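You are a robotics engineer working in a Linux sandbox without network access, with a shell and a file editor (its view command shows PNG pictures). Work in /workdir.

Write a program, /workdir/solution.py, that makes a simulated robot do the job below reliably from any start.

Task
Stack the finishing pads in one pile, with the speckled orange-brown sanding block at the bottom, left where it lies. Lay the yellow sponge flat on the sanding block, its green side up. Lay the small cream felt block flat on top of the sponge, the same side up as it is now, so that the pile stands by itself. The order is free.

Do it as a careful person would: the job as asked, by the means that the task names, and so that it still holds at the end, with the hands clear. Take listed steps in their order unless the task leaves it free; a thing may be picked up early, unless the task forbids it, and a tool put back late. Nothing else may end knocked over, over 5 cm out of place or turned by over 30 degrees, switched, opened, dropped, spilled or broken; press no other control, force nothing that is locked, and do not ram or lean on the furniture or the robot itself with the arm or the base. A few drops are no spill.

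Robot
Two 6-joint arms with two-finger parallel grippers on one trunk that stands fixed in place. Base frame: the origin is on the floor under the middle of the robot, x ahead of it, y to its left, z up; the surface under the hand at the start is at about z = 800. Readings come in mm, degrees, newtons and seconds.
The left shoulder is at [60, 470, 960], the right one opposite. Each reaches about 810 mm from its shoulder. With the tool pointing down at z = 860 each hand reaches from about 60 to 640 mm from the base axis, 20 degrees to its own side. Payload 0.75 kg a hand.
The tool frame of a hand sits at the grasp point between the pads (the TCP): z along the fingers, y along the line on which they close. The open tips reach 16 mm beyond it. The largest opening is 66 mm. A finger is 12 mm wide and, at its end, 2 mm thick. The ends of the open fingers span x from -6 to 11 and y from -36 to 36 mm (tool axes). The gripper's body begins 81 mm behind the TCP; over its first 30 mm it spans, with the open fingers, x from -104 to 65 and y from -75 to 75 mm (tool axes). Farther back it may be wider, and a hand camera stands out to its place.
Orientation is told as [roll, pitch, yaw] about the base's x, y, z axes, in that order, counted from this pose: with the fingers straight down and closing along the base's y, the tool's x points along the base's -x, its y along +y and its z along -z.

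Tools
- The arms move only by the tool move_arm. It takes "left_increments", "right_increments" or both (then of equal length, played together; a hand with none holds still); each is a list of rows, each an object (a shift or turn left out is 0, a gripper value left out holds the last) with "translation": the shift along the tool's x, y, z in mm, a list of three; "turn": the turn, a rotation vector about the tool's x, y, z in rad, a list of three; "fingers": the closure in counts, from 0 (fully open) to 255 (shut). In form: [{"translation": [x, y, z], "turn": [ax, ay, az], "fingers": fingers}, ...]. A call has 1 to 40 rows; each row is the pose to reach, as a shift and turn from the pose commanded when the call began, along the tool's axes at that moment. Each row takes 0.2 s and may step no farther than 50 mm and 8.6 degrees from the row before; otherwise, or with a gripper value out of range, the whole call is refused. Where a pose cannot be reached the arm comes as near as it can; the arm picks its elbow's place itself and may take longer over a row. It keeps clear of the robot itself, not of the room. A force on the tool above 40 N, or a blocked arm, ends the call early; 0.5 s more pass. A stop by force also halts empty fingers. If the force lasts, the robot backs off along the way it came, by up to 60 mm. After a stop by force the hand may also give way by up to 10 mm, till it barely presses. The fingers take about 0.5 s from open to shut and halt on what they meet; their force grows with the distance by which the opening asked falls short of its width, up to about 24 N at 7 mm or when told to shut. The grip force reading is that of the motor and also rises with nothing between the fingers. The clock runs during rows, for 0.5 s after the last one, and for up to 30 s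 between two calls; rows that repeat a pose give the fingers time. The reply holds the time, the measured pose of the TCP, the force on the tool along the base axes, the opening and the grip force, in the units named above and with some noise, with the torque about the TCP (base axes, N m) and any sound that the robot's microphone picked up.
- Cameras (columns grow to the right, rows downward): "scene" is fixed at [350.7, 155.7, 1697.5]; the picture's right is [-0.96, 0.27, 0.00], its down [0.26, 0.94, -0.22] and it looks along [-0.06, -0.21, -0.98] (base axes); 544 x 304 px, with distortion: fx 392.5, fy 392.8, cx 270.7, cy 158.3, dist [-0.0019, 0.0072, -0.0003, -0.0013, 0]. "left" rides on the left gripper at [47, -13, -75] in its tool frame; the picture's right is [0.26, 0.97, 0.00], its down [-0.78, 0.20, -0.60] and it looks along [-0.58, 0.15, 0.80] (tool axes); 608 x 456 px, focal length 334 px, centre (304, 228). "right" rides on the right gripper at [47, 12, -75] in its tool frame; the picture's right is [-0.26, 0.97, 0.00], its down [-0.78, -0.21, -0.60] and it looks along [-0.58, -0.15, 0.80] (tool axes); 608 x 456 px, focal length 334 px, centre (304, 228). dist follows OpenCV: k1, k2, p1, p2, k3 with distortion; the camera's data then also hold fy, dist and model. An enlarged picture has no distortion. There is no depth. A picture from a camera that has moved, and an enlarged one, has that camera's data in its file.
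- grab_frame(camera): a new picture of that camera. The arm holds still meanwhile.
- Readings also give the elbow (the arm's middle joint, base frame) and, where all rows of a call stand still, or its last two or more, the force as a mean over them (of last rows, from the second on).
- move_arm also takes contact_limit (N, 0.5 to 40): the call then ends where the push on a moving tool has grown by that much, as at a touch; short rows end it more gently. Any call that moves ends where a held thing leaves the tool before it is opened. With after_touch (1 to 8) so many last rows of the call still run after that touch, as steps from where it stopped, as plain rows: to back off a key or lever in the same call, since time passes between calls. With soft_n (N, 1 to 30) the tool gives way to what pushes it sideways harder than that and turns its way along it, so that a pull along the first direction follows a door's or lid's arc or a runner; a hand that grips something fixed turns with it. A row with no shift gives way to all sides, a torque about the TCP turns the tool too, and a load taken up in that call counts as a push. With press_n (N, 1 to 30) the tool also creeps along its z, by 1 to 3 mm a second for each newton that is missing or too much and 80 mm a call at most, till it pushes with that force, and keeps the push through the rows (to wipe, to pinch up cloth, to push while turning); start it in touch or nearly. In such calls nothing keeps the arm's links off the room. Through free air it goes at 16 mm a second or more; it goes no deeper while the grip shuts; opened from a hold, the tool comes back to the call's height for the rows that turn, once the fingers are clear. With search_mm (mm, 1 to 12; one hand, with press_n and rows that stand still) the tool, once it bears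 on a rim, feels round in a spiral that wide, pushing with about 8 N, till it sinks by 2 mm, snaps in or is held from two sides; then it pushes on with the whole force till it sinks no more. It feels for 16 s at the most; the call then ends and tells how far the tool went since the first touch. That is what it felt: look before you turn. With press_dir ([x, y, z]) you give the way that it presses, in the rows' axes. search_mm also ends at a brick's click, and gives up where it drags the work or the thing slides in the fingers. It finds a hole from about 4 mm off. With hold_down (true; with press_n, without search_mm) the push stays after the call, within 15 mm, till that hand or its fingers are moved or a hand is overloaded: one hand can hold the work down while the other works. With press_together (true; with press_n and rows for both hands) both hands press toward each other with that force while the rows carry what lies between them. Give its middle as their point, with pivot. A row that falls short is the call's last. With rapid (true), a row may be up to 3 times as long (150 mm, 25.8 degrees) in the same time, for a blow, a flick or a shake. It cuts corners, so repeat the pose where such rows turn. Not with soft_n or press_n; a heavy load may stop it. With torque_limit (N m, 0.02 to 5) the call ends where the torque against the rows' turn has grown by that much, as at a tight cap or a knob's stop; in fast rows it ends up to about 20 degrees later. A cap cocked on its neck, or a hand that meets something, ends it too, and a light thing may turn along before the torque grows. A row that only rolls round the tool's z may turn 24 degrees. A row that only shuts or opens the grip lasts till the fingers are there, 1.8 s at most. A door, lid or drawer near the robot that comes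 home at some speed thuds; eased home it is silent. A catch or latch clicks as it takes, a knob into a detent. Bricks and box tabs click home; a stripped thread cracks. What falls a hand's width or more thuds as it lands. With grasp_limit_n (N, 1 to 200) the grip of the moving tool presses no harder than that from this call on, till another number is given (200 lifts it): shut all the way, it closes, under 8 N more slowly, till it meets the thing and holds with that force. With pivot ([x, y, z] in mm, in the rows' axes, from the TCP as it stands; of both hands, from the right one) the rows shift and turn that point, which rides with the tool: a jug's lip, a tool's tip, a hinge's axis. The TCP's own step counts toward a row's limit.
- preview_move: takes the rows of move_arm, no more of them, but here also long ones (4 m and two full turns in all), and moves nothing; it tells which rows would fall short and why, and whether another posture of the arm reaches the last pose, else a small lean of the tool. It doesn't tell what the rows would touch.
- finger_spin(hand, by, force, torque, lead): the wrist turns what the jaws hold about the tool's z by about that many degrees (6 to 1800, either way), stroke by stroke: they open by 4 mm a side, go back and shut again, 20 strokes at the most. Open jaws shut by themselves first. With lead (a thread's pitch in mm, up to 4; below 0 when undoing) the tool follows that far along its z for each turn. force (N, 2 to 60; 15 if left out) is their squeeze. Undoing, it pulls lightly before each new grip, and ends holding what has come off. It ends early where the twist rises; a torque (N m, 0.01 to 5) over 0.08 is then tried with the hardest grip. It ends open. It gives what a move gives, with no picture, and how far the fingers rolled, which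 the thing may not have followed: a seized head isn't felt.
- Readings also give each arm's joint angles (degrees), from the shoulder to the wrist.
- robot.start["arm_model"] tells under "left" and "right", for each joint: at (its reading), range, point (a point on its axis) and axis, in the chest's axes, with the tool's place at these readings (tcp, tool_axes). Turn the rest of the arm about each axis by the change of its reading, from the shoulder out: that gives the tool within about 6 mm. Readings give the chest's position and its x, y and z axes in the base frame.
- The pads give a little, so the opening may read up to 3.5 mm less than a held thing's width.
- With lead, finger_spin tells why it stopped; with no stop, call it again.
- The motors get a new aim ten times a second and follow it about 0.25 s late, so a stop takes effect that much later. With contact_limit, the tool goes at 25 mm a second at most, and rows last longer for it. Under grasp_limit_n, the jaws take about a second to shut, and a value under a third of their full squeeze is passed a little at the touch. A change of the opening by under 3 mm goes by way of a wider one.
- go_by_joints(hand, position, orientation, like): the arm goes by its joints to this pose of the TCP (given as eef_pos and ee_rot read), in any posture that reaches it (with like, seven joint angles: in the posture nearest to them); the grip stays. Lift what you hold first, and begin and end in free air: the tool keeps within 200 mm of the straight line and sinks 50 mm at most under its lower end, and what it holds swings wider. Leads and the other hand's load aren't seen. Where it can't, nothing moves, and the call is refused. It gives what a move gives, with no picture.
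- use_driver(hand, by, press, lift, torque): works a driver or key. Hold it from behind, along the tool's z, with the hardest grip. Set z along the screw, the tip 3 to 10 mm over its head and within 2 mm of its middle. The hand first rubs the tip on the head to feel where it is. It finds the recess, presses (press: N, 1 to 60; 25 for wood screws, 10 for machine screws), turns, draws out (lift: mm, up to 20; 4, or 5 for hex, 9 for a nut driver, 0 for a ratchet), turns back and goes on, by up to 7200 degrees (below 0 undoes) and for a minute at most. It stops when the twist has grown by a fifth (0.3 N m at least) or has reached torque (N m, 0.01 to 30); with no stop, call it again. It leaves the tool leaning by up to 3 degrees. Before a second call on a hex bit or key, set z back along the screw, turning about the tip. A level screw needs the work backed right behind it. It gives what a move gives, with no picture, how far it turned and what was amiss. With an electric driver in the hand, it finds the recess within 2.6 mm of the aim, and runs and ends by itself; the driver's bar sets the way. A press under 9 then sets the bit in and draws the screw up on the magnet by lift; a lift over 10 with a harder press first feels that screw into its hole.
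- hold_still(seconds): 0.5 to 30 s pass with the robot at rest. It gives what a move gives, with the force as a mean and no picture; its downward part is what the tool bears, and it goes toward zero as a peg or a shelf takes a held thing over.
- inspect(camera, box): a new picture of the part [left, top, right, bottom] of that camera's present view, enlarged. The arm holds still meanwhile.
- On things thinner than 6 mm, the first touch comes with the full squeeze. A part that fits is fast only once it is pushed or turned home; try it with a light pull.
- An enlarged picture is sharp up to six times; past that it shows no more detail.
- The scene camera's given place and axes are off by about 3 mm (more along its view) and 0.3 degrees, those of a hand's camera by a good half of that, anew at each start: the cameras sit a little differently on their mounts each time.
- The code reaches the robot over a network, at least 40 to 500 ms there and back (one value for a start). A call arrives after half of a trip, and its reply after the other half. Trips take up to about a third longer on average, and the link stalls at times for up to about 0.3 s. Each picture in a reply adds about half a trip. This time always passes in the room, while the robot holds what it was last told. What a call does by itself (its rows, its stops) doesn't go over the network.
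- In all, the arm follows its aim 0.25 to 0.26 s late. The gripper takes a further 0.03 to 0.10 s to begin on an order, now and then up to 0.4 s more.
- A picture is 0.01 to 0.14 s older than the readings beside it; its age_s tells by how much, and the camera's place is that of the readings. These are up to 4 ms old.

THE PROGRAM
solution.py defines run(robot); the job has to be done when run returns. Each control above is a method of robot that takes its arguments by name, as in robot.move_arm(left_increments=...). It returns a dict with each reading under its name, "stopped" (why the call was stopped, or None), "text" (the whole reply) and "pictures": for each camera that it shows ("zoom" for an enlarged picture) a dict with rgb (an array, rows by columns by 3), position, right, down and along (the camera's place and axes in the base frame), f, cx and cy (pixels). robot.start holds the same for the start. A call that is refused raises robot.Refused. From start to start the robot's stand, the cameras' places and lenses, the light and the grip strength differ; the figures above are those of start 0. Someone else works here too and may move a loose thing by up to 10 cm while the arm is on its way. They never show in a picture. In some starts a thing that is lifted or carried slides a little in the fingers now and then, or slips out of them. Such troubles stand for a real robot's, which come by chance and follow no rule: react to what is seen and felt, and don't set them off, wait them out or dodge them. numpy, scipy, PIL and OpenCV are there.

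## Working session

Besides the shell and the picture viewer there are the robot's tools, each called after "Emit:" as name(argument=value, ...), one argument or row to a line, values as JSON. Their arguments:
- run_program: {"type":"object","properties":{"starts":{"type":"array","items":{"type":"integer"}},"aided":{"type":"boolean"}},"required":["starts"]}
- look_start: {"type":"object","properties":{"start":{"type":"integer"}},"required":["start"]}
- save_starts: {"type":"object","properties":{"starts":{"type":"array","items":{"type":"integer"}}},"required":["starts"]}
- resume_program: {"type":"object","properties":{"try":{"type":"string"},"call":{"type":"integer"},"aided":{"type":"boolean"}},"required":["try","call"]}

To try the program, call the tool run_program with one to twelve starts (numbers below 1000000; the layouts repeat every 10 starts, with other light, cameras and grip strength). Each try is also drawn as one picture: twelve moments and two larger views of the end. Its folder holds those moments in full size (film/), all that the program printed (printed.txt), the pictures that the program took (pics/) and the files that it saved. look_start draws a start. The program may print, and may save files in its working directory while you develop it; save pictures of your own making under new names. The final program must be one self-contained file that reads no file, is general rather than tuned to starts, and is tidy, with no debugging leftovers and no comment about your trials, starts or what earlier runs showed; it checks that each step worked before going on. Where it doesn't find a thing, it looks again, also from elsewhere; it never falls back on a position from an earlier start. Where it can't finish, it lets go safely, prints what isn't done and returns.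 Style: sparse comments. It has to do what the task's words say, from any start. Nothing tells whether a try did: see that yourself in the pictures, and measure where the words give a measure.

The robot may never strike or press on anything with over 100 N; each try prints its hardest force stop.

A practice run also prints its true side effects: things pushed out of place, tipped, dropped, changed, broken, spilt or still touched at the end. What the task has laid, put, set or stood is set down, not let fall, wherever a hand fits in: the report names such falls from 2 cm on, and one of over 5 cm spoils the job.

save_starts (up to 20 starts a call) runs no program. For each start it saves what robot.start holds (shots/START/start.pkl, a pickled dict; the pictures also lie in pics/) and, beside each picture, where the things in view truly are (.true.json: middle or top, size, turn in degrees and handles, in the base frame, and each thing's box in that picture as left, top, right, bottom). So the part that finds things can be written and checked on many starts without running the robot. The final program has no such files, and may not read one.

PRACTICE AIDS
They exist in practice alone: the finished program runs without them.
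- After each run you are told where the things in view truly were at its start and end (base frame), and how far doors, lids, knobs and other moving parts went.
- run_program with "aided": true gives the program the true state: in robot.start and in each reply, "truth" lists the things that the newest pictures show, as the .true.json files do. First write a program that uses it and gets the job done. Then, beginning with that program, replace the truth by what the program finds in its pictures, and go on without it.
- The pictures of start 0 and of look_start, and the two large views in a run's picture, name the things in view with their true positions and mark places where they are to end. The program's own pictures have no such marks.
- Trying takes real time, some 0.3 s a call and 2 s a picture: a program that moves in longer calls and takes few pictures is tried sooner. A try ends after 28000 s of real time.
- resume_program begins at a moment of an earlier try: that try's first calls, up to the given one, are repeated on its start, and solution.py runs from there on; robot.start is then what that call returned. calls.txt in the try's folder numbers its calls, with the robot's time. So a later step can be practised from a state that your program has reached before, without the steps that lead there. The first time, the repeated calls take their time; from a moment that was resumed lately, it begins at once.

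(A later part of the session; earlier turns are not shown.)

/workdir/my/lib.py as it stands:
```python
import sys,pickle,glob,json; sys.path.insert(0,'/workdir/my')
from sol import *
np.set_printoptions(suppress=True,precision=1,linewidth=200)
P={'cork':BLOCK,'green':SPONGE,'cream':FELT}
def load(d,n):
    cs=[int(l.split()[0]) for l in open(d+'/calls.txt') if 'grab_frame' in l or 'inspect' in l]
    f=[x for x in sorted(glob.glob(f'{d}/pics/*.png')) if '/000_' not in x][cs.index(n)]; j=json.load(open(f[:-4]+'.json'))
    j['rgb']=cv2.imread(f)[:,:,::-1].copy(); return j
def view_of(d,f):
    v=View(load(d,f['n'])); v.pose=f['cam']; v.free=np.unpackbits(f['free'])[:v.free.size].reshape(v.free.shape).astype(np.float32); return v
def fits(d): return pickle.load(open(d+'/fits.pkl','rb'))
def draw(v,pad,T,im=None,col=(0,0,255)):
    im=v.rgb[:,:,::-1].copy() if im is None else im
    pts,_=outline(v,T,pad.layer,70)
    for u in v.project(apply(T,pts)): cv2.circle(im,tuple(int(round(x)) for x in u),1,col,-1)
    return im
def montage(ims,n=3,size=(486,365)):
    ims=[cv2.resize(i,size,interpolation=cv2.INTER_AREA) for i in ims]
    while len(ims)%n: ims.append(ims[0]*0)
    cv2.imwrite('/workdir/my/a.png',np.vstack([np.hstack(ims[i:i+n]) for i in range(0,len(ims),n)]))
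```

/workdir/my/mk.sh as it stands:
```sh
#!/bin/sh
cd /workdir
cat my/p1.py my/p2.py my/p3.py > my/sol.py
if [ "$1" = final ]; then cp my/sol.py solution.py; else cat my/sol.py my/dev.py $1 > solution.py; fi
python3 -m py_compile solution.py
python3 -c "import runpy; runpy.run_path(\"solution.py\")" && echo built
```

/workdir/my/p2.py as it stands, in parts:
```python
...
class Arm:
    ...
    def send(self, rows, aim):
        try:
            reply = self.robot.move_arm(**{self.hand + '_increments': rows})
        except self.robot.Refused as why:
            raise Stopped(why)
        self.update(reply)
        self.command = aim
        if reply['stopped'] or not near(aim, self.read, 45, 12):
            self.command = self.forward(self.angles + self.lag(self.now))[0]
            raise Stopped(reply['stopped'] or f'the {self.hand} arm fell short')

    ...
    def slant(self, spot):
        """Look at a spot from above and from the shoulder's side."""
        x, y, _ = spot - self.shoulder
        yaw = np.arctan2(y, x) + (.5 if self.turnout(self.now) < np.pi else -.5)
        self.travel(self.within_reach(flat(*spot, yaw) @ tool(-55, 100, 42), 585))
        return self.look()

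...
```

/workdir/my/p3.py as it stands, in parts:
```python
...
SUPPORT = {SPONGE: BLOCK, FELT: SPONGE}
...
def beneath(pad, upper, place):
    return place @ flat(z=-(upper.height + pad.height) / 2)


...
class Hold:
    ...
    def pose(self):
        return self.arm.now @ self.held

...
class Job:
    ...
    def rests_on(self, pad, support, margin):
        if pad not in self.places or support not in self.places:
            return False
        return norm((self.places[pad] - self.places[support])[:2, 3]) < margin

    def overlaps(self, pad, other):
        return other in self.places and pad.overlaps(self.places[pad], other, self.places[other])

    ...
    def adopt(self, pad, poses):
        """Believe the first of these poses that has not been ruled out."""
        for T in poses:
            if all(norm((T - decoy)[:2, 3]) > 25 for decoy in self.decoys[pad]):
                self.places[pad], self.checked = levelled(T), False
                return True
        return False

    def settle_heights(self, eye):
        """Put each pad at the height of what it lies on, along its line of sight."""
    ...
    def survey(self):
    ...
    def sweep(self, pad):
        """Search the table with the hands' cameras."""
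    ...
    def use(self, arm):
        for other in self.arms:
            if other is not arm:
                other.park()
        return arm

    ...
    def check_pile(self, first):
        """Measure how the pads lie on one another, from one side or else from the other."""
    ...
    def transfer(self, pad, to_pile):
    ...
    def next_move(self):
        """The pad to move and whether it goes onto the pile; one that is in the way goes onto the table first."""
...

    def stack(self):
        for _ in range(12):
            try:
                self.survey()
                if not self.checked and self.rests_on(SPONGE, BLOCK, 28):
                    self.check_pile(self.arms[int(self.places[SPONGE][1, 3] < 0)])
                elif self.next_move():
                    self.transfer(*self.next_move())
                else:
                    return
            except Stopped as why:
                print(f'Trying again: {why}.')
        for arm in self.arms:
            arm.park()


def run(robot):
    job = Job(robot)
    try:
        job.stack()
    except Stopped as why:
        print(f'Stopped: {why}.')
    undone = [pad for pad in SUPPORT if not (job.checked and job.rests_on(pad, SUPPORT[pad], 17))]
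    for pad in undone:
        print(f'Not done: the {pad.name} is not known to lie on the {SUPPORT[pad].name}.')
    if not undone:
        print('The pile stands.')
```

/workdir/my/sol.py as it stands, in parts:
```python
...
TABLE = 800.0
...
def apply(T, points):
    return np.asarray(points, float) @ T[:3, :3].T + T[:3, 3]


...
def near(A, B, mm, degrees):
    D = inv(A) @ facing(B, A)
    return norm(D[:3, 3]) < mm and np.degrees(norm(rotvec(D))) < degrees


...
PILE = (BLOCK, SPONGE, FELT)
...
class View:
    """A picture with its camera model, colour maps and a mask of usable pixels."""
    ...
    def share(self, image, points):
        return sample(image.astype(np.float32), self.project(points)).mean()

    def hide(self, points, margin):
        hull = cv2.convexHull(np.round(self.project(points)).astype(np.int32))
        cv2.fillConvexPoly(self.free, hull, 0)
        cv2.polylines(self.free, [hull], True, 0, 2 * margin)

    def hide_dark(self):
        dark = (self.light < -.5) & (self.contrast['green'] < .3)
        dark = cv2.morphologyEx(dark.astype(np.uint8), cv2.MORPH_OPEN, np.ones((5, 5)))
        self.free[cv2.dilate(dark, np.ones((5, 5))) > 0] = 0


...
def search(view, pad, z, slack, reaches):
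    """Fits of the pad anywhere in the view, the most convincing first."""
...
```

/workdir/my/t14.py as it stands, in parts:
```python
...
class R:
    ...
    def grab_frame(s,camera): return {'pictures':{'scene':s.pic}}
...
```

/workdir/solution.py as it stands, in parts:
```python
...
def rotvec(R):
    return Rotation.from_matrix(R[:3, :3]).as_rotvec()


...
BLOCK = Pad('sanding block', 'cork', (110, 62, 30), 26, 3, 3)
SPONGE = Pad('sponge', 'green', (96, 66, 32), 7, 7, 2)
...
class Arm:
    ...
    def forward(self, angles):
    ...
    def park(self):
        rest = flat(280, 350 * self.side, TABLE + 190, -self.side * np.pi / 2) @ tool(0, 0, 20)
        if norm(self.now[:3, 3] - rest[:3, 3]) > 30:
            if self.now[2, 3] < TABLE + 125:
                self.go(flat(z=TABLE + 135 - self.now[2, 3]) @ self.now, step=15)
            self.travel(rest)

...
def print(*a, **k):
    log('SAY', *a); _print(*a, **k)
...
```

View /workdir/my/a.png

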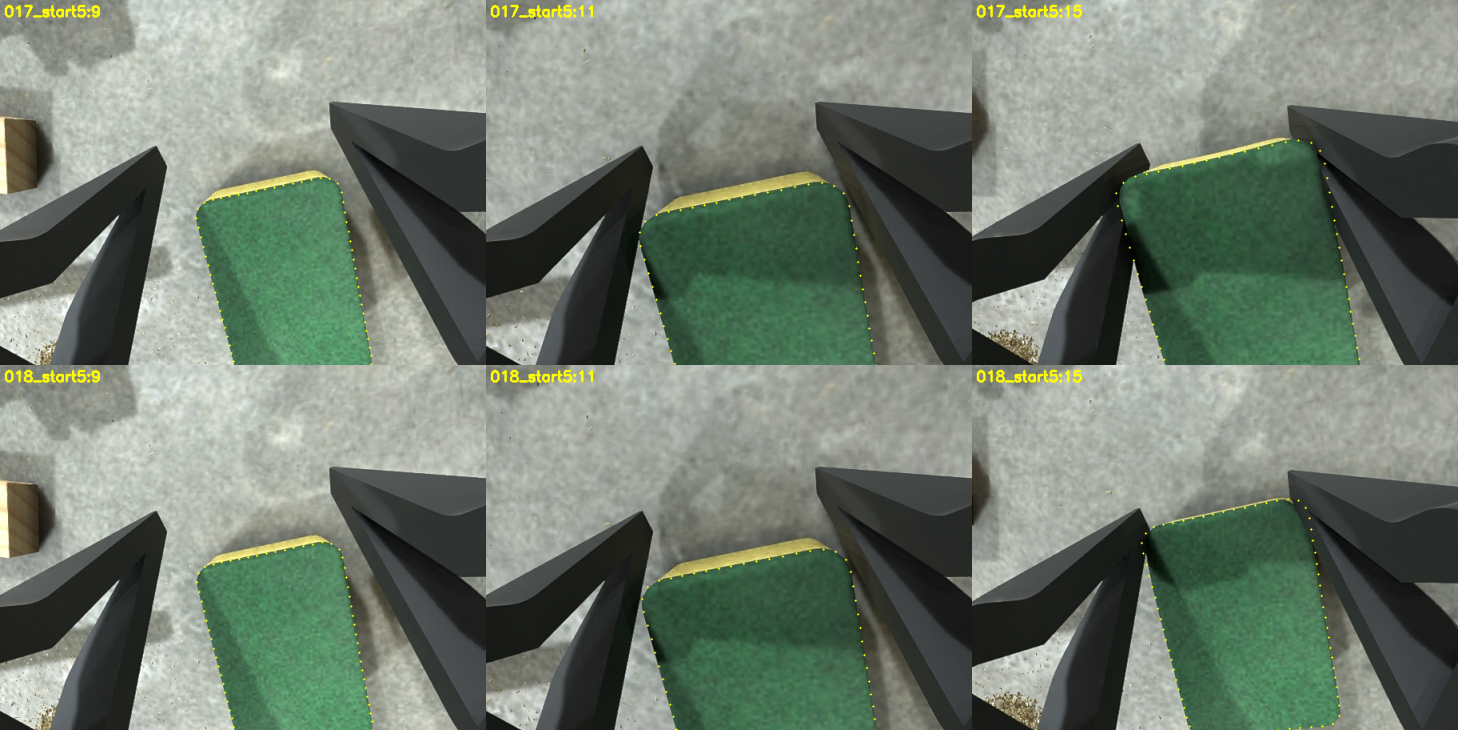

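```bash
cd /workdir && python3 - <<'E'
import sys; sys.path.insert(0,'my')
from lib import *
class R: pass
r=R(); r.start=pickle.load(open('shots/5/start.pkl','rb')); A={h:Arm(r,h) for h in ('left','right')}
out=[]
for d in sorted(glob.glob('runs/018_*')+glob.glob('runs/016_*')):
    ds=[]
    for m in pickle.load(open(d+'/moves.pkl','rb')):
        a=A[m['hand']]; C,T=a.forward(m['cmd'])[0],a.forward(m['act'])[0]; D=inv(C)@T
        ds.append((norm(D[:3,3]),np.degrees(norm(rotvec(D)))))
    print(d,np.max(ds,0))
E
python3 - <<'E'
s=open('/workdir/my/p3.py').read()
old=s[s.index("    def stack(self)"):s.index("def run(robot)")]
new='''    def stack(self):
        troubles = []
        for _ in range(16):
            try:
                self.survey()
                if not self.checked and self.rests_on(SPONGE, BLOCK, 28):
                    self.check_pile(self.arms[int(self.places[SPONGE][1, 3] < 0)])
                elif self.next_move():
                    self.transfer(*self.next_move())
                else:
                    return
            except Stopped as why:
                troubles.append(str(why))
                if troubles.count(str(why)) > 4:
                    break
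                print(f'Trying again: {why}.')
        for arm in self.arms:
            arm.park()


'''
open('/workdir/my/p3.py','w').write(s.replace(old,new))
E
my/mk.sh final; sed -n '/^class Job/,$p' solution.py | head -130
```

```text
runs/016_start100 [25.2  2.3]
runs/016_start101 [25.1  2.6]
runs/016_start102 [24.8  2.4]
runs/016_start103 [28.   2.5]
runs/016_start104 [26.   2.7]
runs/016_start105 [27.1  2.6]
runs/016_start106 [28.4  2.5]
runs/016_start107 [26.7  2.6]
runs/016_start108 [25.8  2.7]
runs/016_start109 [27.7  2.5]
runs/018_start1 [27.2  2.5]
runs/018_start10 [28.7  2.4]
runs/018_start11 [27.1  2.5]
runs/018_start13 [26.9  2.6]
runs/018_start14 [28.4  2.7]
runs/018_start16 [26.7  2.5]
runs/018_start5 [25.3  2.6]
runs/018_start6 [40.4  3.3]
runs/018_start8 [40.9  3.3]
runs/018_start9 [27.3  2.9]
built
class Job:
    def __init__(self, robot):
        self.robot = robot
        self.arms = [Arm(robot, 'left'), Arm(robot, 'right')]
        self.places = {}
        self.decoys = {pad: [] for pad in PILE}
        self.checked = False
        self.scene = None

    # ---- where things are

    def rests_on(self, pad, support, margin):
        if pad not in self.places or support not in self.places:
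            return False
        return norm((self.places[pad] - self.places[support])[:2, 3]) < margin

    def overlaps(self, pad, other):
        return other in self.places and pad.overlaps(self.places[pad], other, self.places[other])

    def rule_out(self, pad):
        self.decoys[pad].append(self.places.pop(pad))
        self.checked = False

    def adopt(self, pad, poses):
        """Believe the first of these poses that has not been ruled out."""
        for T in poses:
            if all(norm((T - decoy)[:2, 3]) > 25 for decoy in self.decoys[pad]):
                self.places[pad], self.checked = levelled(T), False
                return True
        return False

    def settle_heights(self, eye):
        """Put each pad at the height of what it lies on, along its line of sight."""
        for k, pad in enumerate(PILE):
            centre, z = self.places[pad][:3, 3], TABLE
            for lower in PILE[:k]:
                if lower.distance(self.places[lower], centre, 2) < 0:
                    z = max(z, self.places[lower][2, 3] + lower.height / 2)
            ray = centre - eye
            self.places[pad] = flat(*ray * (z + pad.height / 2 - centre[2]) / ray[2]) @ self.places[pad]

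    def survey(self):
        for arm in self.arms:
            arm.park()
        view = self.scene = View(self.robot.grab_frame(camera='scene')['pictures']['scene'])
        view.hide_dark()
        above = []
        for pad in PILE[::-1]:
            old = self.places.get(pad)
            z = TABLE + pad.height / 2 if old is None else old[2, 3]
            fits = search(view, pad, z, (6, 6, .3, .3, .3, 6), (4, 3, 2, 2))
            if fits and min(fits[0].match, fits[0].colour, fits[0].seen) > .93:
                self.decoys[pad].clear()
            found = [fit.pose for fit in fits
                     if fit.seen > .7 or any(pad.overlaps(fit.pose, upper, self.places[upper], 15) for upper in above)]
            if old is None or (view.share(view.free, apply(old, pad.face)) > .7
                               and not any(near(old, T, 12, 10) for T in found)):
                self.places.pop(pad, None)
                self.adopt(pad, found)
            if pad in self.places:
                view.hide(apply(self.places[pad], pad.body), 1)
                above.append(pad)
        for pad, upper in ((FELT, None), (SPONGE, FELT), (BLOCK, SPONGE)):
            if pad not in self.places:
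                hidden = [beneath(pad, upper, T) for T in [self.places.get(upper)] if T is not None
                          and view.share(view.likeness[pad.colour], apply(T, pad.face * 1.5)) > .03]
                if not self.adopt(pad, hidden):
                    self.sweep(pad)
        self.settle_heights(view.pose[:3, 3])

    def sweep(self, pad):
        """Search the table with the hands' cameras."""
        for x, y in ((450, 250), (480, 60), (560, 330), (450, -250), (480, -60), (560, -330)):
            arm = self.use(self.arms[y < 0])
            view = arm.slant(np.array([x, y, TABLE + 70]))
            for _, guess in candidates(view, pad, TABLE + pad.height / 2, count=2):
                seen = find_near(arm.slant(guess[:3, 3] + (0, 0, 30)), pad, guess, .8)
                if seen is not None:
                    self.places[pad], self.checked = flat(*seen[:2, 3], guess[2, 3], yaw_of(seen)), False
                    return
        raise Stopped(f'the {pad.name} is not in sight')

    def use(self, arm):
        for other in self.arms:
            if other is not arm:
                other.park()
        return arm

    def examine(self, arm, pad, place, lean):
        """Look down on a pad from two heights; gives its pose as this arm measures it."""
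        for heights in ((100, 135), (55, 75)):
            for height in heights:
                arm.travel(arm.within_reach(levelled(place) @ tool(15, height, lean), 580))
                seen = find_near(arm.look(), pad, place)
                if seen is not None:
                    break
            else:
                self.rule_out(pad)
                raise Stopped(f'the {pad.name} is not where it was')
            if tilt_of(seen) > 12:
                place = seen
                continue
            same = near(levelled(place), levelled(seen), 32, 13)
            place = arm.level(seen, yaw_of(place if same else seen))
            if not same:
                self.places[pad], self.checked = flat(z=self.places[pad][2, 3] - place[2, 3]) @ place, False
                raise Stopped(f'the {pad.name} has been moved')
        return place

    def check_pile(self, first):
        """Measure how the pads lie on one another, from one side or else from the other."""
        pile = PILE[::-1] if self.rests_on(FELT, SPONGE, 40) else PILE[1::-1]
        for arm in sorted(self.arms, key=lambda arm: arm is not first):
            view = self.use(arm).slant(self.places[SPONGE][:3, 3])
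            seen, error, slack = {}, np.eye(4), (12, 12, 6, 3, 3, 8)
            for pad in pile:
                guesses = [error @ self.places[pad]] + [beneath(pad, *upper) for upper in list(seen.items())[-1:]]
                fit = max((Fit(view, pad, guess, slack, CLOSE, whole=pad is FELT) for guess in guesses),
                          key=lambda fit: fit.match * fit.seen)
                if fit.match < .55 or fit.seen < .15 or tilt_of(fit.pose) > 12:
                    break
                seen[pad] = facing(fit.pose, guesses[0])
                error = seen[pad] @ inv(self.places[pad])
                slack = (10, 10, 1.5, 2, 2, 6) if pad is FELT else (10, 10, .5, .5, .5, 6)
                view.hide(apply(fit.pose, pad.body), 3)
            else:
                for pad in pile:
                    D = inv(seen[BLOCK]) @ seen[pad]
                    height = self.places[pad][2, 3] - self.places[BLOCK][2, 3]
                    self.places[pad] = self.places[BLOCK] @ flat(*D[:2, 3], height, yaw_of(D))
```

```bash
cd /workdir && python3 - <<'E'
s=open('my/p3.py').read()
old=s[s.index("    def survey(self)"):s.index("    def sweep(self")]
new='''    def locate(self, pad, above):
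        """Take a pad's place from the scene, unless its known place is covered or still holds."""
        view, old = self.scene, self.places.get(pad)
        z = TABLE + pad.height / 2 if old is None else old[2, 3]
        fits = search(view, pad, z, (6, 6, .3, .3, .3, 6), (4, 3, 2, 2))
        if fits and min(fits[0].match, fits[0].colour, fits[0].seen) > .93:
            self.decoys[pad].clear()
        found = [fit.pose for fit in fits
                 if fit.seen > .7 or any(pad.overlaps(fit.pose, upper, self.places[upper], 15) for upper in above)]
        if old is None or (view.share(view.free, apply(old, pad.face)) > .7
                           and not any(near(old, T, 12, 10) for T in found)):
            self.places.pop(pad, None)
            self.adopt(pad, found)

    def hiding_places(self, pad):
        """Under the next pad of the pile, if this one's colour shows round it."""
        return [beneath(pad, upper, T) for upper, T in self.places.items() if SUPPORT.get(upper) is pad
                and self.scene.share(self.scene.likeness[pad.colour], apply(T, pad.face * 1.5)) > .03]

    def survey(self):
        self.park_all_but(None)
        self.scene = View(self.robot.grab_frame(camera='scene')['pictures']['scene'])
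        self.scene.hide_dark()
        above = []
        for pad in PILE[::-1]:
            self.locate(pad, above)
            if pad in self.places:
                self.scene.hide(apply(self.places[pad], pad.body), 1)
                above.append(pad)
        for pad in PILE[::-1]:
            if pad not in self.places and not self.adopt(pad, self.hiding_places(pad)):
                self.sweep(pad)
        self.settle_heights(self.scene.pose[:3, 3])

'''
s=s.replace(old,new)
s=s.replace('''    def use(self, arm):
        for other in self.arms:
            if other is not arm:
                other.park()
        return arm

''','')
s=s.replace('''        self.scene = None

''','''        self.scene = None

    def park_all_but(self, busy):
        for arm in self.arms:
            if arm is not busy:
                arm.park()

''')
s=s.replace("""            arm = self.use(self.arms[y < 0])
""","""            arm = self.arms[y < 0]
            self.park_all_but(arm)
""")
s=s.replace("""            view = self.use(arm).slant(""","""            self.park_all_but(arm)
            view = arm.slant(""")
s=s.replace("        self.use(arm)\n","        self.park_all_but(arm)\n")
s=s.replace("""        for arm in self.arms:
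            arm.park()


def run""","""        self.park_all_but(None)


def run""")
open('my/p3.py','w').write(s)
s=open('my/p2.py').read().replace("near(aim, self.read, 45, 12)","near(aim, self.read, 60, 12)"); open('my/p2.py','w').write(s)
E
grep -n "self.use\|\.use(" my/p3.py; my/mk.sh; python3 -m pyflakes my/sol.py 2>&1 | head
```

```text
built
python3.13: No module named pyflakes
```

Emit:
run_program(
  starts=[110,111,112,113,114,115,116,117,118,119,120,121],
)

```text
start 110: the program ran to its end; ended at 106 s after 59 calls; force stops 0; side effects: none; picture: runs/019_start110/film.png
truly, at the start (base frame, mm): sponge middle [435.0, -180.0, 816.0]; sanding block middle [435.0, 0.0, 815.0], turned -90.0 degrees; hard felt polishing block middle [435.0, 180.0, 811.0], turned -90.0 degrees; left long clamp screw handle middle [651.0, 232.0, 852.0], turned to 0.0 degrees (shut -3888.0, open 216.0); pine scrap middle [590.0, -280.0, 809.0], turned -20.0 degrees; battery pack middle [525.0, -406.0, 826.0], turned -90.0 degrees; right long clamp screw handle middle [656.0, -77.0, 852.0], turned to -0.0 degrees (shut -3024.0, open 1080.0); left long clamp clutch tab middle [689.0, 267.0, 853.0], turned to -0.0 degrees (shut 0.0, open 9.0); right long clamp clutch tab middle [700.0, -127.0, 853.0], turned to -0.0 degrees (shut 0.0, open 9.0); left long clamp sliding jaw middle [704.0, 284.0, 853.0], slid to 876.5 (shut 68.0, open 1000.0); right long clamp sliding jaw middle [715.0, -141.0, 853.0], slid to 871.4 (shut 68.0, open 1000.0)
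truly, at the end (base frame, mm): sponge middle [437.0, -1.0, 846.0]; sanding block middle [435.0, 0.0, 815.0], turned -90.0 degrees; hard felt polishing block middle [435.0, 1.0, 873.0], turned -91.0 degrees; pine scrap middle [590.0, -280.0, 809.0], turned -20.0 degrees; left long clamp screw handle middle [651.0, 232.0, 852.0], turned to 0.0 degrees (shut -3888.0, open 216.0); left long clamp clutch tab middle [689.0, 267.0, 853.0], turned to -0.0 degrees (shut 0.0, open 9.0)
truly, parts that move: left long clamp screw handle turns from -3888 (shut) to 216 (open) degrees: 0 at the start, 0 to 0 on the way, 0 at the end; right long clamp screw handle turns from -3024 (shut) to 1080 (open) degrees: -0 at the start, -0 to -0 on the way, -0 at the end; left long clamp clutch tab turns from 0 (shut) to 9 (open) degrees: -0 at the start, -0 to -0 on the way, -0 at the end; right long clamp clutch tab turns from 0 (shut) to 9 (open) degrees: -0 at the start, -0 to -0 on the way, -0 at the end; left long clamp sliding jaw slides from 68 (shut) to 1000 (open) mm: 876.5 at the start, 876.5 to 876.5 on the way, 876.5 at the end; right long clamp sliding jaw slides from 68 (shut) to 1000 (open) mm: 871.4 at the start, 871.4 to 871.4 on the way, 871.4 at the end; right long clamp swivel pad slides from -21 (shut) to 8 (open) mm: -0 at the start, -0 to -0 on the way, -0 at the end; near cross clamp sliding jaw slides from 68 (shut) to 1000 (open) mm: 458.2 at the start, 458.2 to 458.2 on the way, 458.2 at the end
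The pile stands.

start 111: the program ran to its end; ended at 102 s after 59 calls; force stops 0; side effects: none; picture: runs/019_start111/film.png
truly, at the start (base frame, mm): sponge middle [485.0, -230.0, 816.0]; sanding block middle [485.0, -50.0, 815.0], turned -90.0 degrees; hard felt polishing block middle [485.0, 130.0, 811.0], turned -90.0 degrees; battery pack middle [575.0, -456.0, 826.0], turned -90.0 degrees; pine scrap middle [640.0, -330.0, 809.0], turned -20.0 degrees; right long clamp screw handle middle [706.0, -127.0, 852.0], turned to -0.0 degrees (shut -3024.0, open 1080.0); cordless driver middle [668.0, -460.0, 826.0], turned -90.0 degrees; driver trigger middle [675.0, -472.0, 826.0], slid to -0.0 (shut 0.0, open 8.0); right long clamp clutch tab middle [750.0, -177.0, 853.0], turned to -0.0 degrees (shut 0.0, open 9.0); right long clamp sliding jaw middle [765.0, -191.0, 853.0], slid to 871.4 (shut 68.0, open 1000.0)
truly, at the end (base frame, mm): sponge middle [487.0, -51.0, 846.0]; sanding block middle [485.0, -50.0, 815.0], turned -90.0 degrees; hard felt polishing block middle [487.0, -51.0, 873.0], turned -75.0 degrees
truly, parts that move: right long clamp screw handle turns from -3024 (shut) to 1080 (open) degrees: -0 at the start, -0 to -0 on the way, -0 at the end; driver trigger slides from 0 (shut) to 8 (open) mm: -0 at the start, -0 to -0 on the way, -0 at the end; right long clamp clutch tab turns from 0 (shut) to 9 (open) degrees: -0 at the start, -0 to -0 on the way, -0 at the end; right long clamp sliding jaw slides from 68 (shut) to 1000 (open) mm: 871.4 at the start, 871.4 to 871.4 on the way, 871.4 at the end; left long clamp screw handle turns from -3888 (shut) to 216 (open) degrees: 0 at the start, 0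 to 0 on the way, 0 at the end; right long clamp swivel pad slides from -21 (shut) to 8 (open) mm: -0 at the start, -0 to -0 on the way, -0 at the end; left long clamp clutch tab turns from 0 (shut) to 9 (open) degrees: -0 at the start, -0 to -0 on the way, -0 at the end; left long clamp sliding jaw slides from 68 (shut) to 1000 (open) mm: 876.5 at the start, 876.5 to 876.5 on the way, 876.5 at the end
The pile stands.

start 112: the program ran to its end; ended at 95 s after 59 calls; force stops 0; side effects: none; picture: runs/019_start112/film.png
truly, at the start (base frame, mm): sponge middle [435.0, -230.0, 816.0]; sanding block middle [435.0, -50.0, 815.0], turned -90.0 degrees; hard felt polishing block middle [435.0, 130.0, 811.0], turned -90.0 degrees; battery pack middle [525.0, -456.0, 826.0], turned -90.0 degrees; pine scrap middle [590.0, -330.0, 809.0], turned -20.0 degrees; left long clamp screw handle middle [651.0, 182.0, 852.0], turned to 0.0 degrees (shut -3888.0, open 216.0); right long clamp screw handle middle [656.0, -127.0, 852.0], turned to -0.0 degrees (shut -3024.0, open 1080.0); cordless driver middle [618.0, -460.0, 826.0], turned -90.0 degrees; driver trigger middle [624.0, -472.0, 826.0], slid to -0.0 (shut 0.0, open 8.0); right long clamp clutch tab middle [700.0, -177.0, 853.0], turned to -0.0 degrees (shut 0.0, open 9.0); right long clamp sliding jaw middle [715.0, -192.0, 853.0], slid to 871.4 (shut 68.0, open 1000.0); left long clamp clutch tab middle [689.0, 217.0, 853.0], turned to -0.0 degrees (shut 0.0, open 9.0); left long clamp sliding jaw middle [704.0, 234.0, 853.0], slid to 876.5 (shut 68.0, open 1000.0); driver chuck middle [665.0, -541.0, 826.0], turned to 0.0 degrees (shut 0.0, open 360.0); near cross clamp sliding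 jaw middle [779.0, -228.0, 837.0], slid to 458.2 (shut 68.0, open 1000.0); right long clamp swivel pad middle [762.0, -135.0, 852.0], slid to -0.0 (shut -21.0, open 8.0)
truly, at the end (base frame, mm): sponge middle [440.0, -49.0, 846.0]; sanding block middle [435.0, -50.0, 815.0], turned -90.0 degrees; hard felt polishing block middle [440.0, -50.0, 873.0], turned -91.0 degrees; battery pack middle [525.0, -456.0, 826.0], turned -90.0 degrees; pine scrap middle [590.0, -330.0, 809.0], turned -20.0 degrees; driver trigger middle [624.0, -472.0, 826.0], slid to -0.0 (shut 0.0, open 8.0); cordless driver middle [618.0, -460.0, 826.0], turned -90.0 degrees
truly, parts that move: left long clamp screw handle turns from -3888 (shut) to 216 (open) degrees: 0 at the start, 0 to 0 on the way, 0 at the end; right long clamp screw handle turns from -3024 (shut) to 1080 (open) degrees: -0 at the start, -0 to -0 on the way, -0 at the end; driver trigger slides from 0 (shut) to 8 (open) mm: -0 at the start, -0 to -0 on the way, -0 at the end; right long clamp clutch tab turns from 0 (shut) to 9 (open) degrees: -0 at the start, -0 to -0 on the way, -0 at the end; right long clamp sliding jaw slides from 68 (shut) to 1000 (open) mm: 871.4 at the start, 871.4 to 871.4 on the way, 871.4 at the end; left long clamp clutch tab turns from 0 (shut) to 9 (open) degrees: -0 at the start, -0 to -0 on the way, -0 at the end; left long clamp sliding jaw slides from 68 (shut) to 1000 (open) mm: 876.5 at the start, 876.5 to 876.5 on the way, 876.5 at the end; driver chuck turns from 0 (shut) to 360 (open) degrees: 0 at the start, 0 to 0 on the way, 0 at the end
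The pile stands.

start 113: the program ran to its end; ended at 97 s after 59 calls; force stops 0; side effects: none; picture: runs/019_start113/film.png
truly, at the start (base frame, mm): sponge middle [435.0, -180.0, 816.0]; sanding block middle [435.0, 0.0, 815.0], turned -90.0 degrees; hard felt polishing block middle [435.0, 180.0, 811.0], turned -90.0 degrees; pine scrap middle [590.0, -280.0, 809.0], turned -20.0 degrees; battery pack middle [525.0, -406.0, 826.0], turned -90.0 degrees; left long clamp screw handle middle [651.0, 232.0, 852.0], turned to 0.0 degrees (shut -3888.0, open 216.0); right long clamp screw handle middle [656.0, -77.0, 852.0], turned to -0.0 degrees (shut -3024.0, open 1080.0); right long clamp clutch tab middle [700.0, -127.0, 853.0], turned to -0.0 degrees (shut 0.0, open 9.0); left long clamp clutch tab middle [689.0, 267.0, 853.0], turned to -0.0 degrees (shut 0.0, open 9.0); right long clamp sliding jaw middle [715.0, -142.0, 853.0], slid to 871.4 (shut 68.0, open 1000.0); left long clamp sliding jaw middle [704.0, 284.0, 853.0], slid to 876.5 (shut 68.0, open 1000.0); cordless driver middle [618.0, -410.0, 826.0], turned -90.0 degrees; driver trigger middle [624.0, -422.0, 826.0], slid to -0.0 (shut 0.0, open 8.0)
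truly, at the end (base frame, mm): sponge middle [437.0, -2.0, 846.0]; sanding block middle [435.0, 0.0, 815.0], turned -90.0 degrees; hard felt polishing block middle [435.0, -1.0, 873.0], turned -91.0 degrees; battery pack middle [525.0, -406.0, 826.0], turned -90.0 degrees; pine scrap middle [590.0, -280.0, 809.0], turned -20.0 degrees; driver trigger middle [624.0, -422.0, 826.0], slid to -0.0 (shut 0.0, open 8.0); cordless driver middle [618.0, -410.0, 826.0], turned -90.0 degrees; left long clamp screw handle middle [651.0, 232.0, 852.0], turned to 0.0 degrees (shut -3888.0, open 216.0); pine block with screws middle [555.0, -650.0, 819.0], turned -90.0 degrees; driver chuck middle [665.0, -491.0, 826.0], turned to 0.0 degrees (shut 0.0, open 360.0)
truly, parts that move: left long clamp screw handle turns from -3888 (shut) to 216 (open) degrees: 0 at the start, 0 to 0 on the way, 0 at the end; right long clamp screw handle turns from -3024 (shut) to 1080 (open) degrees: -0 at the start, -0 to -0 on the way, -0 at the end; right long clamp clutch tab turns from 0 (shut) to 9 (open) degrees: -0 at the start, -0 to -0 on the way, -0 at the end; left long clamp clutch tab turns from 0 (shut) to 9 (open) degrees: -0 at the start, -0 to -0 on the way, -0 at the end; right long clamp sliding jaw slides from 68 (shut) to 1000 (open) mm: 871.4 at the start, 871.4 to 871.4 on the way, 871.4 at the end; left long clamp sliding jaw slides from 68 (shut) to 1000 (open) mm: 876.5 at the start, 876.5 to 876.5 on the way, 876.5 at the end; driver trigger slides from 0 (shut) to 8 (open) mm: -0 at the start, -0 to -0 on the way, -0 at the end; driver chuck turns from 0 (shut) to 360 (open) degrees: 0 at the start, 0 to 0 on the way, 0 at the end
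The pile stands.

start 114: the program ran to its end; ended at 104 s after 59 calls; force stops 0; side effects: none; picture: runs/019_start114/film.png
truly, at the start (base frame, mm): sponge middle [485.0, -230.0, 816.0]; sanding block middle [485.0, -50.0, 815.0], turned -90.0 degrees; hard felt polishing block middle [485.0, 130.0, 811.0], turned -90.0 degrees; pine scrap middle [640.0, -330.0, 809.0], turned -20.0 degrees; battery pack middle [575.0, -456.0, 826.0], turned -90.0 degrees; right long clamp screw handle middle [706.0, -127.0, 852.0], turned to -0.0 degrees (shut -3024.0, open 1080.0); left long clamp screw handle middle [701.0, 182.0, 852.0], turned to 0.0 degrees (shut -3888.0, open 216.0); right long clamp clutch tab middle [750.0, -177.0, 853.0], turned to -0.0 degrees (shut 0.0, open 9.0); right long clamp sliding jaw middle [765.0, -192.0, 853.0], slid to 871.4 (shut 68.0, open 1000.0); cordless driver middle [668.0, -460.0, 826.0], turned -90.0 degrees; driver trigger middle [674.0, -472.0, 826.0], slid to -0.0 (shut 0.0, open 8.0)
truly, at the end (base frame, mm): sponge middle [486.0, -51.0, 846.0]; sanding block middle [485.0, -50.0, 815.0], turned -90.0 degrees; hard felt polishing block middle [490.0, -52.0, 873.0], turned -81.0 degrees; pine scrap middle [640.0, -330.0, 809.0], turned -20.0 degrees
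truly, parts that move: right long clamp screw handle turns from -3024 (shut) to 1080 (open) degrees: -0 at the start, -0 to -0 on the way, -0 at the end; left long clamp screw handle turns from -3888 (shut) to 216 (open) degrees: 0 at the start, 0 to 0 on the way, 0 at the end; right long clamp clutch tab turns from 0 (shut) to 9 (open) degrees: -0 at the start, -0 to -0 on the way, -0 at the end; right long clamp sliding jaw slides from 68 (shut) to 1000 (open) mm: 871.4 at the start, 871.4 to 871.4 on the way, 871.4 at the end; driver trigger slides from 0 (shut) to 8 (open) mm: -0 at the start, -0 to -0 on the way, -0 at the end; right long clamp swivel pad slides from -21 (shut) to 8 (open) mm: -0 at the start, -0 to -0 on the way, -0 at the end; left long clamp clutch tab turns from 0 (shut) to 9 (open) degrees: -0 at the start, -0 to -0 on the way, -0 at the end; left long clamp sliding jaw slides from 68 (shut) to 1000 (open) mm: 876.5 at the start, 876.5 to 876.5 on the way, 876.5 at the end
The pile stands.

start 115: the program ran to its end; ended at 110 s after 59 calls; force stops 0; side effects: none; picture: runs/019_start115/film.png
truly, at the start (base frame, mm): sponge middle [435.0, -230.0, 816.0]; sanding block middle [435.0, -50.0, 815.0], turned -90.0 degrees; hard felt polishing block middle [435.0, 130.0, 811.0], turned -90.0 degrees; battery pack middle [525.0, -456.0, 826.0], turned -90.0 degrees; pine scrap middle [590.0, -330.0, 809.0], turned -20.0 degrees; cordless driver middle [618.0, -460.0, 826.0], turned -90.0 degrees; driver trigger middle [624.0, -472.0, 826.0], slid to -0.0 (shut 0.0, open 8.0); driver chuck middle [665.0, -541.0, 826.0], turned to 0.0 degrees (shut 0.0, open 360.0); right long clamp screw handle middle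 [656.0, -127.0, 852.0], turned to -0.0 degrees (shut -3024.0, open 1080.0); right long clamp sliding jaw middle [715.0, -192.0, 853.0], slid to 871.4 (shut 68.0, open 1000.0); near cross clamp sliding jaw middle [779.0, -228.0, 837.0], slid to 458.2 (shut 68.0, open 1000.0); pine block with screws middle [555.0, -700.0, 819.0], turned -90.0 degrees; near cross clamp clutch tab middle [795.0, -243.0, 837.0], turned to -0.0 degrees (shut 0.0, open 9.0); left long clamp screw handle middle [651.0, 182.0, 852.0], turned to 0.0 degrees (shut -3888.0, open 216.0); right long clamp swivel pad middle [762.0, -135.0, 852.0], slid to -0.0 (shut -21.0, open 8.0)
truly, at the end (base frame, mm): sponge middle [435.0, -47.0, 846.0]; sanding block middle [435.0, -50.0, 815.0], turned -90.0 degrees; hard felt polishing block middle [435.0, -44.0, 873.0], turned -91.0 degrees; left long clamp screw handle middle [651.0, 182.0, 852.0], turned to 0.0 degrees (shut -3888.0, open 216.0)
truly, parts that move: driver trigger slides from 0 (shut) to 8 (open) mm: -0 at the start, -0 to -0 on the way, -0 at the end; driver chuck turns from 0 (shut) to 360 (open) degrees: 0 at the start, 0 to 0 on the way, 0 at the end; right long clamp screw handle turns from -3024 (shut) to 1080 (open) degrees: -0 at the start, -0 to -0 on the way, -0 at the end; right long clamp sliding jaw slides from 68 (shut) to 1000 (open) mm: 871.4 at the start, 871.4 to 871.4 on the way, 871.4 at the end; near cross clamp sliding jaw slides from 68 (shut) to 1000 (open) mm: 458.2 at the start, 458.2 to 458.2 on the way, 458.2 at the end; near cross clamp clutch tab turns from 0 (shut) to 9 (open) degrees: -0 at the start, -0 to -0 on the way, -0 at the end; left long clamp screw handle turns from -3888 (shut) to 216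 (open) degrees: 0 at the start, 0 to 0 on the way, 0 at the end; right long clamp swivel pad slides from -21 (shut) to 8 (open) mm: -0 at the start, -0 to -0 on the way, -0 at the end
The pile stands.

start 116: the program ran to its end; ended at 101 s after 59 calls; force stops 0; side effects: none; picture: runs/019_start116/film.png
truly, at the start (base frame, mm): sponge middle [435.0, -180.0, 816.0]; sanding block middle [435.0, 0.0, 815.0], turned -90.0 degrees; hard felt polishing block middle [435.0, 180.0, 811.0], turned -90.0 degrees; left long clamp screw handle middle [651.0, 232.0, 852.0], turned to 0.0 degrees (shut -3888.0, open 216.0); right long clamp screw handle middle [656.0, -77.0, 852.0], turned to -0.0 degrees (shut -3024.0, open 1080.0); left long clamp clutch tab middle [689.0, 267.0, 853.0], turned to -0.0 degrees (shut 0.0, open 9.0); right long clamp clutch tab middle [700.0, -127.0, 853.0], turned to -0.0 degrees (shut 0.0, open 9.0); battery pack middle [525.0, -406.0, 826.0], turned -90.0 degrees; left long clamp sliding jaw middle [704.0, 284.0, 853.0], slid to 876.5 (shut 68.0, open 1000.0); pine scrap middle [590.0, -280.0, 809.0], turned -20.0 degrees; right long clamp sliding jaw middle [715.0, -142.0, 853.0], slid to 871.4 (shut 68.0, open 1000.0)
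truly, at the end (base frame, mm): sponge middle [436.0, 3.0, 846.0]; sanding block middle [435.0, 0.0, 815.0], turned -90.0 degrees; hard felt polishing block middle [435.0, 2.0, 873.0], turned -91.0 degrees; left long clamp screw handle middle [651.0, 232.0, 852.0], turned to 0.0 degrees (shut -3888.0, open 216.0); left long clamp clutch tab middle [689.0, 267.0, 853.0], turned to -0.0 degrees (shut 0.0, open 9.0)
truly, parts that move: left long clamp screw handle turns from -3888 (shut) to 216 (open) degrees: 0 at the start, 0 to 0 on the way, 0 at the end; right long clamp screw handle turns from -3024 (shut) to 1080 (open) degrees: -0 at the start, -0 to -0 on the way, -0 at the end; left long clamp clutch tab turns from 0 (shut) to 9 (open) degrees: -0 at the start, -0 to -0 on the way, -0 at the end; right long clamp clutch tab turns from 0 (shut) to 9 (open) degrees: -0 at the start, -0 to -0 on the way, -0 at the end; left long clamp sliding jaw slides from 68 (shut) to 1000 (open) mm: 876.5 at the start, 876.5 to 876.5 on the way, 876.5 at the end; right long clamp sliding jaw slides from 68 (shut) to 1000 (open) mm: 871.4 at the start, 871.4 to 871.4 on the way, 871.4 at the end; driver trigger slides from 0 (shut) to 8 (open) mm: -0 at the start, -0 to -0 on the way, -0 at the end; right long clamp swivel pad slides from -21 (shut) to 8 (open) mm: -0 at the start, -0 to -0 on the way, -0 at the end
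The pile stands.

start 117: the program ran to its end; ended at 95 s after 59 calls; force stops 0; side effects: none; picture: runs/019_start117/film.png
truly, at the start (base frame, mm): sponge middle [485.0, -230.0, 816.0]; sanding block middle [485.0, -50.0, 815.0], turned -90.0 degrees; hard felt polishing block middle [485.0, 130.0, 811.0], turned -90.0 degrees; pine scrap middle [640.0, -330.0, 809.0], turned -20.0 degrees; battery pack middle [575.0, -456.0, 826.0], turned -90.0 degrees; right long clamp screw handle middle [706.0, -127.0, 852.0], turned to -0.0 degrees (shut -3024.0, open 1080.0); left long clamp screw handle middle [701.0, 182.0, 852.0], turned to 0.0 degrees (shut -3888.0, open 216.0); right long clamp clutch tab middle [750.0, -177.0, 853.0], turned to -0.0 degrees (shut 0.0, open 9.0); right long clamp sliding jaw middle [765.0, -192.0, 853.0], slid to 871.4 (shut 68.0, open 1000.0); left long clamp clutch tab middle [739.0, 217.0, 853.0], turned to -0.0 degrees (shut 0.0, open 9.0)
truly, at the end (base frame, mm): sponge middle [489.0, -51.0, 846.0]; sanding block middle [485.0, -50.0, 815.0], turned -90.0 degrees; hard felt polishing block middle [488.0, -55.0, 873.0], turned -82.0 degrees; battery pack middle [575.0, -456.0, 826.0], turned -90.0 degrees; pine scrap middle [640.0, -330.0, 809.0], turned -20.0 degrees
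truly, parts that move: right long clamp screw handle turns from -3024 (shut) to 1080 (open) degrees: -0 at the start, -0 to -0 on the way, -0 at the end; left long clamp screw handle turns from -3888 (shut) to 216 (open) degrees: 0 at the start, 0 to 0 on the way, 0 at the end; right long clamp clutch tab turns from 0 (shut) to 9 (open) degrees: -0 at the start, -0 to -0 on the way, -0 at the end; right long clamp sliding jaw slides from 68 (shut) to 1000 (open) mm: 871.4 at the start, 871.4 to 871.4 on the way, 871.4 at the end; left long clamp clutch tab turns from 0 (shut) to 9 (open) degrees: -0 at the start, -0 to -0 on the way, -0 at the end; right long clamp swivel pad slides from -21 (shut) to 8 (open) mm: -0 at the start, -0 to -0 on the way, -0 at the end; left long clamp sliding jaw slides from 68 (shut) to 1000 (open) mm: 876.5 at the start, 876.5 to 876.5 on the way, 876.5 at the end; left long clamp swivel pad slides from -27 (shut) to 2 (open) mm: 0 at the start, 0 to 0 on the way, 0 at the end
The pile stands.

start 118: the program ran to its end; ended at 104 s after 59 calls; force stops 0; side effects: none; picture: runs/019_start118/film.png
truly, at the start (base frame, mm): sponge middle [435.0, -230.0, 816.0]; sanding block middle [435.0, -50.0, 815.0], turned -90.0 degrees; hard felt polishing block middle [435.0, 130.0, 811.0], turned -90.0 degrees; pine scrap middle [590.0, -330.0, 809.0], turned -20.0 degrees; battery pack middle [525.0, -456.0, 826.0], turned -90.0 degrees; right long clamp screw handle middle [656.0, -127.0, 852.0], turned to -0.0 degrees (shut -3024.0, open 1080.0); right long clamp clutch tab middle [700.0, -177.0, 853.0], turned to -0.0 degrees (shut 0.0, open 9.0); right long clamp sliding jaw middle [715.0, -192.0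, 853.0], slid to 871.4 (shut 68.0, open 1000.0); cordless driver middle [618.0, -460.0, 826.0], turned -90.0 degrees; driver trigger middle [624.0, -472.0, 826.0], slid to -0.0 (shut 0.0, open 8.0); left long clamp screw handle middle [651.0, 182.0, 852.0], turned to 0.0 degrees (shut -3888.0, open 216.0); right long clamp swivel pad middle [762.0, -135.0, 852.0], slid to -0.0 (shut -21.0, open 8.0)
truly, at the end (base frame, mm): sponge middle [435.0, -50.0, 846.0]; sanding block middle [435.0, -50.0, 815.0], turned -90.0 degrees; hard felt polishing block middle [437.0, -48.0, 873.0], turned -90.0 degrees; battery pack middle [525.0, -456.0, 826.0], turned -90.0 degrees; pine scrap middle [590.0, -330.0, 809.0], turned -20.0 degrees; driver trigger middle [624.0, -472.0, 826.0], slid to -0.0 (shut 0.0, open 8.0); cordless driver middle [618.0, -460.0, 826.0], turned -90.0 degrees
truly, parts that move: right long clamp screw handle turns from -3024 (shut) to 1080 (open) degrees: -0 at the start, -0 to -0 on the way, -0 at the end; right long clamp clutch tab turns from 0 (shut) to 9 (open) degrees: -0 at the start, -0 to -0 on the way, -0 at the end; right long clamp sliding jaw slides from 68 (shut) to 1000 (open) mm: 871.4 at the start, 871.4 to 871.4 on the way, 871.4 at the end; driver trigger slides from 0 (shut) to 8 (open) mm: -0 at the start, -0 to -0 on the way, -0 at the end; left long clamp screw handle turns from -3888 (shut) to 216 (open) degrees: 0 at the start, 0 to 0 on the way, 0 at the end; right long clamp swivel pad slides from -21 (shut) to 8 (open) mm: -0 at the start, -0 to -0 on the way, -0 at the end; left long clamp clutch tab turns from 0 (shut) to 9 (open) degrees: -0 at the start, -0 to -0 on the way, -0 at the end; left long clamp sliding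 jaw slides from 68 (shut) to 1000 (open) mm: 876.5 at the start, 876.5 to 876.5 on the way, 876.5 at the end
The pile stands.

start 119: the program ran to its end; ended at 108 s after 59 calls; force stops 0; side effects: none; picture: runs/019_start119/film.png
truly, at the start (base frame, mm): sponge middle [435.0, -180.0, 816.0]; sanding block middle [435.0, 0.0, 815.0], turned -90.0 degrees; hard felt polishing block middle [435.0, 180.0, 811.0], turned -90.0 degrees; left long clamp screw handle middle [651.0, 232.0, 852.0], turned to 0.0 degrees (shut -3888.0, open 216.0); right long clamp screw handle middle [656.0, -77.0, 852.0], turned to -0.0 degrees (shut -3024.0, open 1080.0); pine scrap middle [590.0, -280.0, 809.0], turned -20.0 degrees; battery pack middle [525.0, -406.0, 826.0], turned -90.0 degrees; left long clamp clutch tab middle [689.0, 267.0, 853.0], turned to -0.0 degrees (shut 0.0, open 9.0); right long clamp clutch tab middle [700.0, -127.0, 853.0], turned to -0.0 degrees (shut 0.0, open 9.0); left long clamp sliding jaw middle [704.0, 284.0, 853.0], slid to 876.5 (shut 68.0, open 1000.0)
truly, at the end (base frame, mm): sponge middle [440.0, 1.0, 846.0]; sanding block middle [435.0, 0.0, 815.0], turned -90.0 degrees; hard felt polishing block middle [439.0, 1.0, 873.0], turned -91.0 degrees; battery pack middle [525.0, -406.0, 826.0], turned -90.0 degrees; pine scrap middle [590.0, -280.0, 809.0], turned -20.0 degrees; brass screw middle [555.0, -590.0, 850.0], turned to 0.0 degrees (shut -1800.0, open 2520.0); driver trigger middle [624.0, -422.0, 826.0], slid to -0.0 (shut 0.0, open 8.0); cordless driver middle [618.0, -410.0, 826.0], turned -90.0 degrees; pine block with screws middle [555.0, -650.0, 819.0], turned -90.0 degrees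; driver chuck middle [665.0, -491.0, 826.0], turned to 0.0 degrees (shut 0.0, open 360.0)
truly, parts that move: left long clamp screw handle turns from -3888 (shut) to 216 (open) degrees: 0 at the start, 0 to 0 on the way, 0 at the end; right long clamp screw handle turns from -3024 (shut) to 1080 (open) degrees: -0 at the start, -0 to -0 on the way, -0 at the end; left long clamp clutch tab turns from 0 (shut) to 9 (open) degrees: -0 at the start, -0 to -0 on the way, -0 at the end; right long clamp clutch tab turns from 0 (shut) to 9 (open) degrees: -0 at the start, -0 to -0 on the way, -0 at the end; left long clamp sliding jaw slides from 68 (shut) to 1000 (open) mm: 876.5 at the start, 876.5 to 876.5 on the way, 876.5 at the end; brass screw turns from -1800 (shut) to 2520 (open) degrees: 0 at the start, 0 to 0 on the way, 0 at the end; driver trigger slides from 0 (shut) to 8 (open) mm: -0 at the start, -0 to -0 on the way, -0 at the end; driver chuck turns from 0 (shut) to 360 (open) degrees: 0 at the start, 0 to 0 on the way, 0 at the end
The pile stands.

start 120: the program ran to its end; ended at 155 s after 84 calls; force stops 0; side effects: none; picture: runs/019_start120/film.png
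truly, at the start (base frame, mm): sponge middle [435.0, -180.0, 816.0]; sanding block middle [435.0, 0.0, 815.0], turned -90.0 degrees; hard felt polishing block middle [435.0, 180.0, 811.0], turned -90.0 degrees; left long clamp screw handle middle [651.0, 232.0, 852.0], turned to 0.0 degrees (shut -3888.0, open 216.0); right long clamp screw handle middle [656.0, -77.0, 852.0], turned to -0.0 degrees (shut -3024.0, open 1080.0); pine scrap middle [590.0, -280.0, 809.0], turned -20.0 degrees; battery pack middle [525.0, -406.0, 826.0], turned -90.0 degrees; left long clamp clutch tab middle [689.0, 267.0, 853.0], turned to -0.0 degrees (shut 0.0, open 9.0); left long clamp sliding jaw middle [704.0, 284.0, 853.0], slid to 876.5 (shut 68.0, open 1000.0); right long clamp clutch tab middle [700.0, -127.0, 853.0], turned to -0.0 degrees (shut 0.0, open 9.0); right long clamp sliding jaw middle [715.0, -142.0, 853.0], slid to 871.4 (shut 68.0, open 1000.0)
truly, at the end (base frame, mm): sponge middle [437.0, -1.0, 846.0]; sanding block middle [435.0, 0.0, 815.0], turned -90.0 degrees; hard felt polishing block middle [439.0, -1.0, 873.0], turned -90.0 degrees; battery pack middle [525.0, -406.0, 826.0], turned -90.0 degrees; pine scrap middle [590.0, -280.0, 809.0], turned -20.0 degrees; driver trigger middle [624.0, -422.0, 826.0], slid to -0.0 (shut 0.0, open 8.0); cordless driver middle [618.0, -410.0, 826.0], turned -90.0 degrees; pine block with screws middle [555.0, -650.0, 819.0], turned -90.0 degrees; driver chuck middle [665.0, -491.0, 826.0], turned to 0.0 degrees (shut 0.0, open 360.0)
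truly, parts that move: left long clamp screw handle turns from -3888 (shut) to 216 (open) degrees: 0 at the start, 0 to 0 on the way, 0 at the end; right long clamp screw handle turns from -3024 (shut) to 1080 (open) degrees: -0 at the start, -0 to -0 on the way, -0 at the end; left long clamp clutch tab turns from 0 (shut) to 9 (open) degrees: -0 at the start, -0 to -0 on the way, -0 at the end; left long clamp sliding jaw slides from 68 (shut) to 1000 (open) mm: 876.5 at the start, 876.5 to 876.5 on the way, 876.5 at the end; right long clamp clutch tab turns from 0 (shut) to 9 (open) degrees: -0 at the start, -0 to -0 on the way, -0 at the end; right long clamp sliding jaw slides from 68 (shut) to 1000 (open) mm: 871.4 at the start, 871.4 to 871.4 on the way, 871.4 at the end; driver trigger slides from 0 (shut) to 8 (open) mm: -0 at the start, -0 to -0 on the way, -0 at the end; driver chuck turns from 0 (shut) to 360 (open) degrees: 0 at the start, 0 to 0 on the way, 0 at the end
Trying again: the sponge slips in the fingers.
The pile stands.

start 121: the program ran to its end; ended at 91 s after 59 calls; force stops 0; side effects: none; picture: runs/019_start121/film.png
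truly, at the start (base frame, mm): sponge middle [485.0, -230.0, 816.0]; sanding block middle [485.0, -50.0, 815.0], turned -90.0 degrees; hard felt polishing block middle [485.0, 130.0, 811.0], turned -90.0 degrees; battery pack middle [575.0, -456.0, 826.0], turned -90.0 degrees; pine scrap middle [640.0, -330.0, 809.0], turned -20.0 degrees; cordless driver middle [668.0, -460.0, 826.0], turned -90.0 degrees; driver trigger middle [674.0, -472.0, 826.0], slid to -0.0 (shut 0.0, open 8.0); left long clamp screw handle middle [701.0, 182.0, 852.0], turned to 0.0 degrees (shut -3888.0, open 216.0); right long clamp screw handle middle [706.0, -127.0, 852.0], turned to -0.0 degrees (shut -3024.0, open 1080.0); brass screw middle [605.0, -640.0, 850.0], turned to 0.0 degrees (shut -1800.0, open 2520.0); right long clamp clutch tab middle [750.0, -177.0, 853.0], turned to -0.0 degrees (shut 0.0, open 9.0); right long clamp sliding jaw middle [765.0, -192.0, 853.0], slid to 871.4 (shut 68.0, open 1000.0); left long clamp clutch tab middle [739.0, 217.0, 853.0], turned to -0.0 degrees (shut 0.0, open 9.0); driver chuck middle [715.0, -541.0, 826.0], turned to 0.0 degrees (shut 0.0, open 360.0)
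truly, at the end (base frame, mm): sponge middle [484.0, -51.0, 846.0]; sanding block middle [485.0, -50.0, 815.0], turned -90.0 degrees; hard felt polishing block middle [481.0, -50.0, 873.0], turned -91.0 degrees
truly, parts that move: driver trigger slides from 0 (shut) to 8 (open) mm: -0 at the start, -0 to -0 on the way, -0 at the end; left long clamp screw handle turns from -3888 (shut) to 216 (open) degrees: 0 at the start, 0 to 0 on the way, 0 at the end; right long clamp screw handle turns from -3024 (shut) to 1080 (open) degrees: -0 at the start, -0 to -0 on the way, -0 at the end; brass screw turns from -1800 (shut) to 2520 (open) degrees: 0 at the start, 0 to 0 on the way, 0 at the end; right long clamp clutch tab turns from 0 (shut) to 9 (open) degrees: -0 at the start, -0 to -0 on the way, -0 at the end; right long clamp sliding jaw slides from 68 (shut) to 1000 (open) mm: 871.4 at the start, 871.4 to 871.4 on the way, 871.4 at the end; left long clamp clutch tab turns from 0 (shut) to 9 (open) degrees: -0 at the start, -0 to -0 on the way, -0 at the end; driver chuck turns from 0 (shut) to 360 (open) degrees: 0 at the start, 0 to 0 on the way, 0 at the end
The pile stands.
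```

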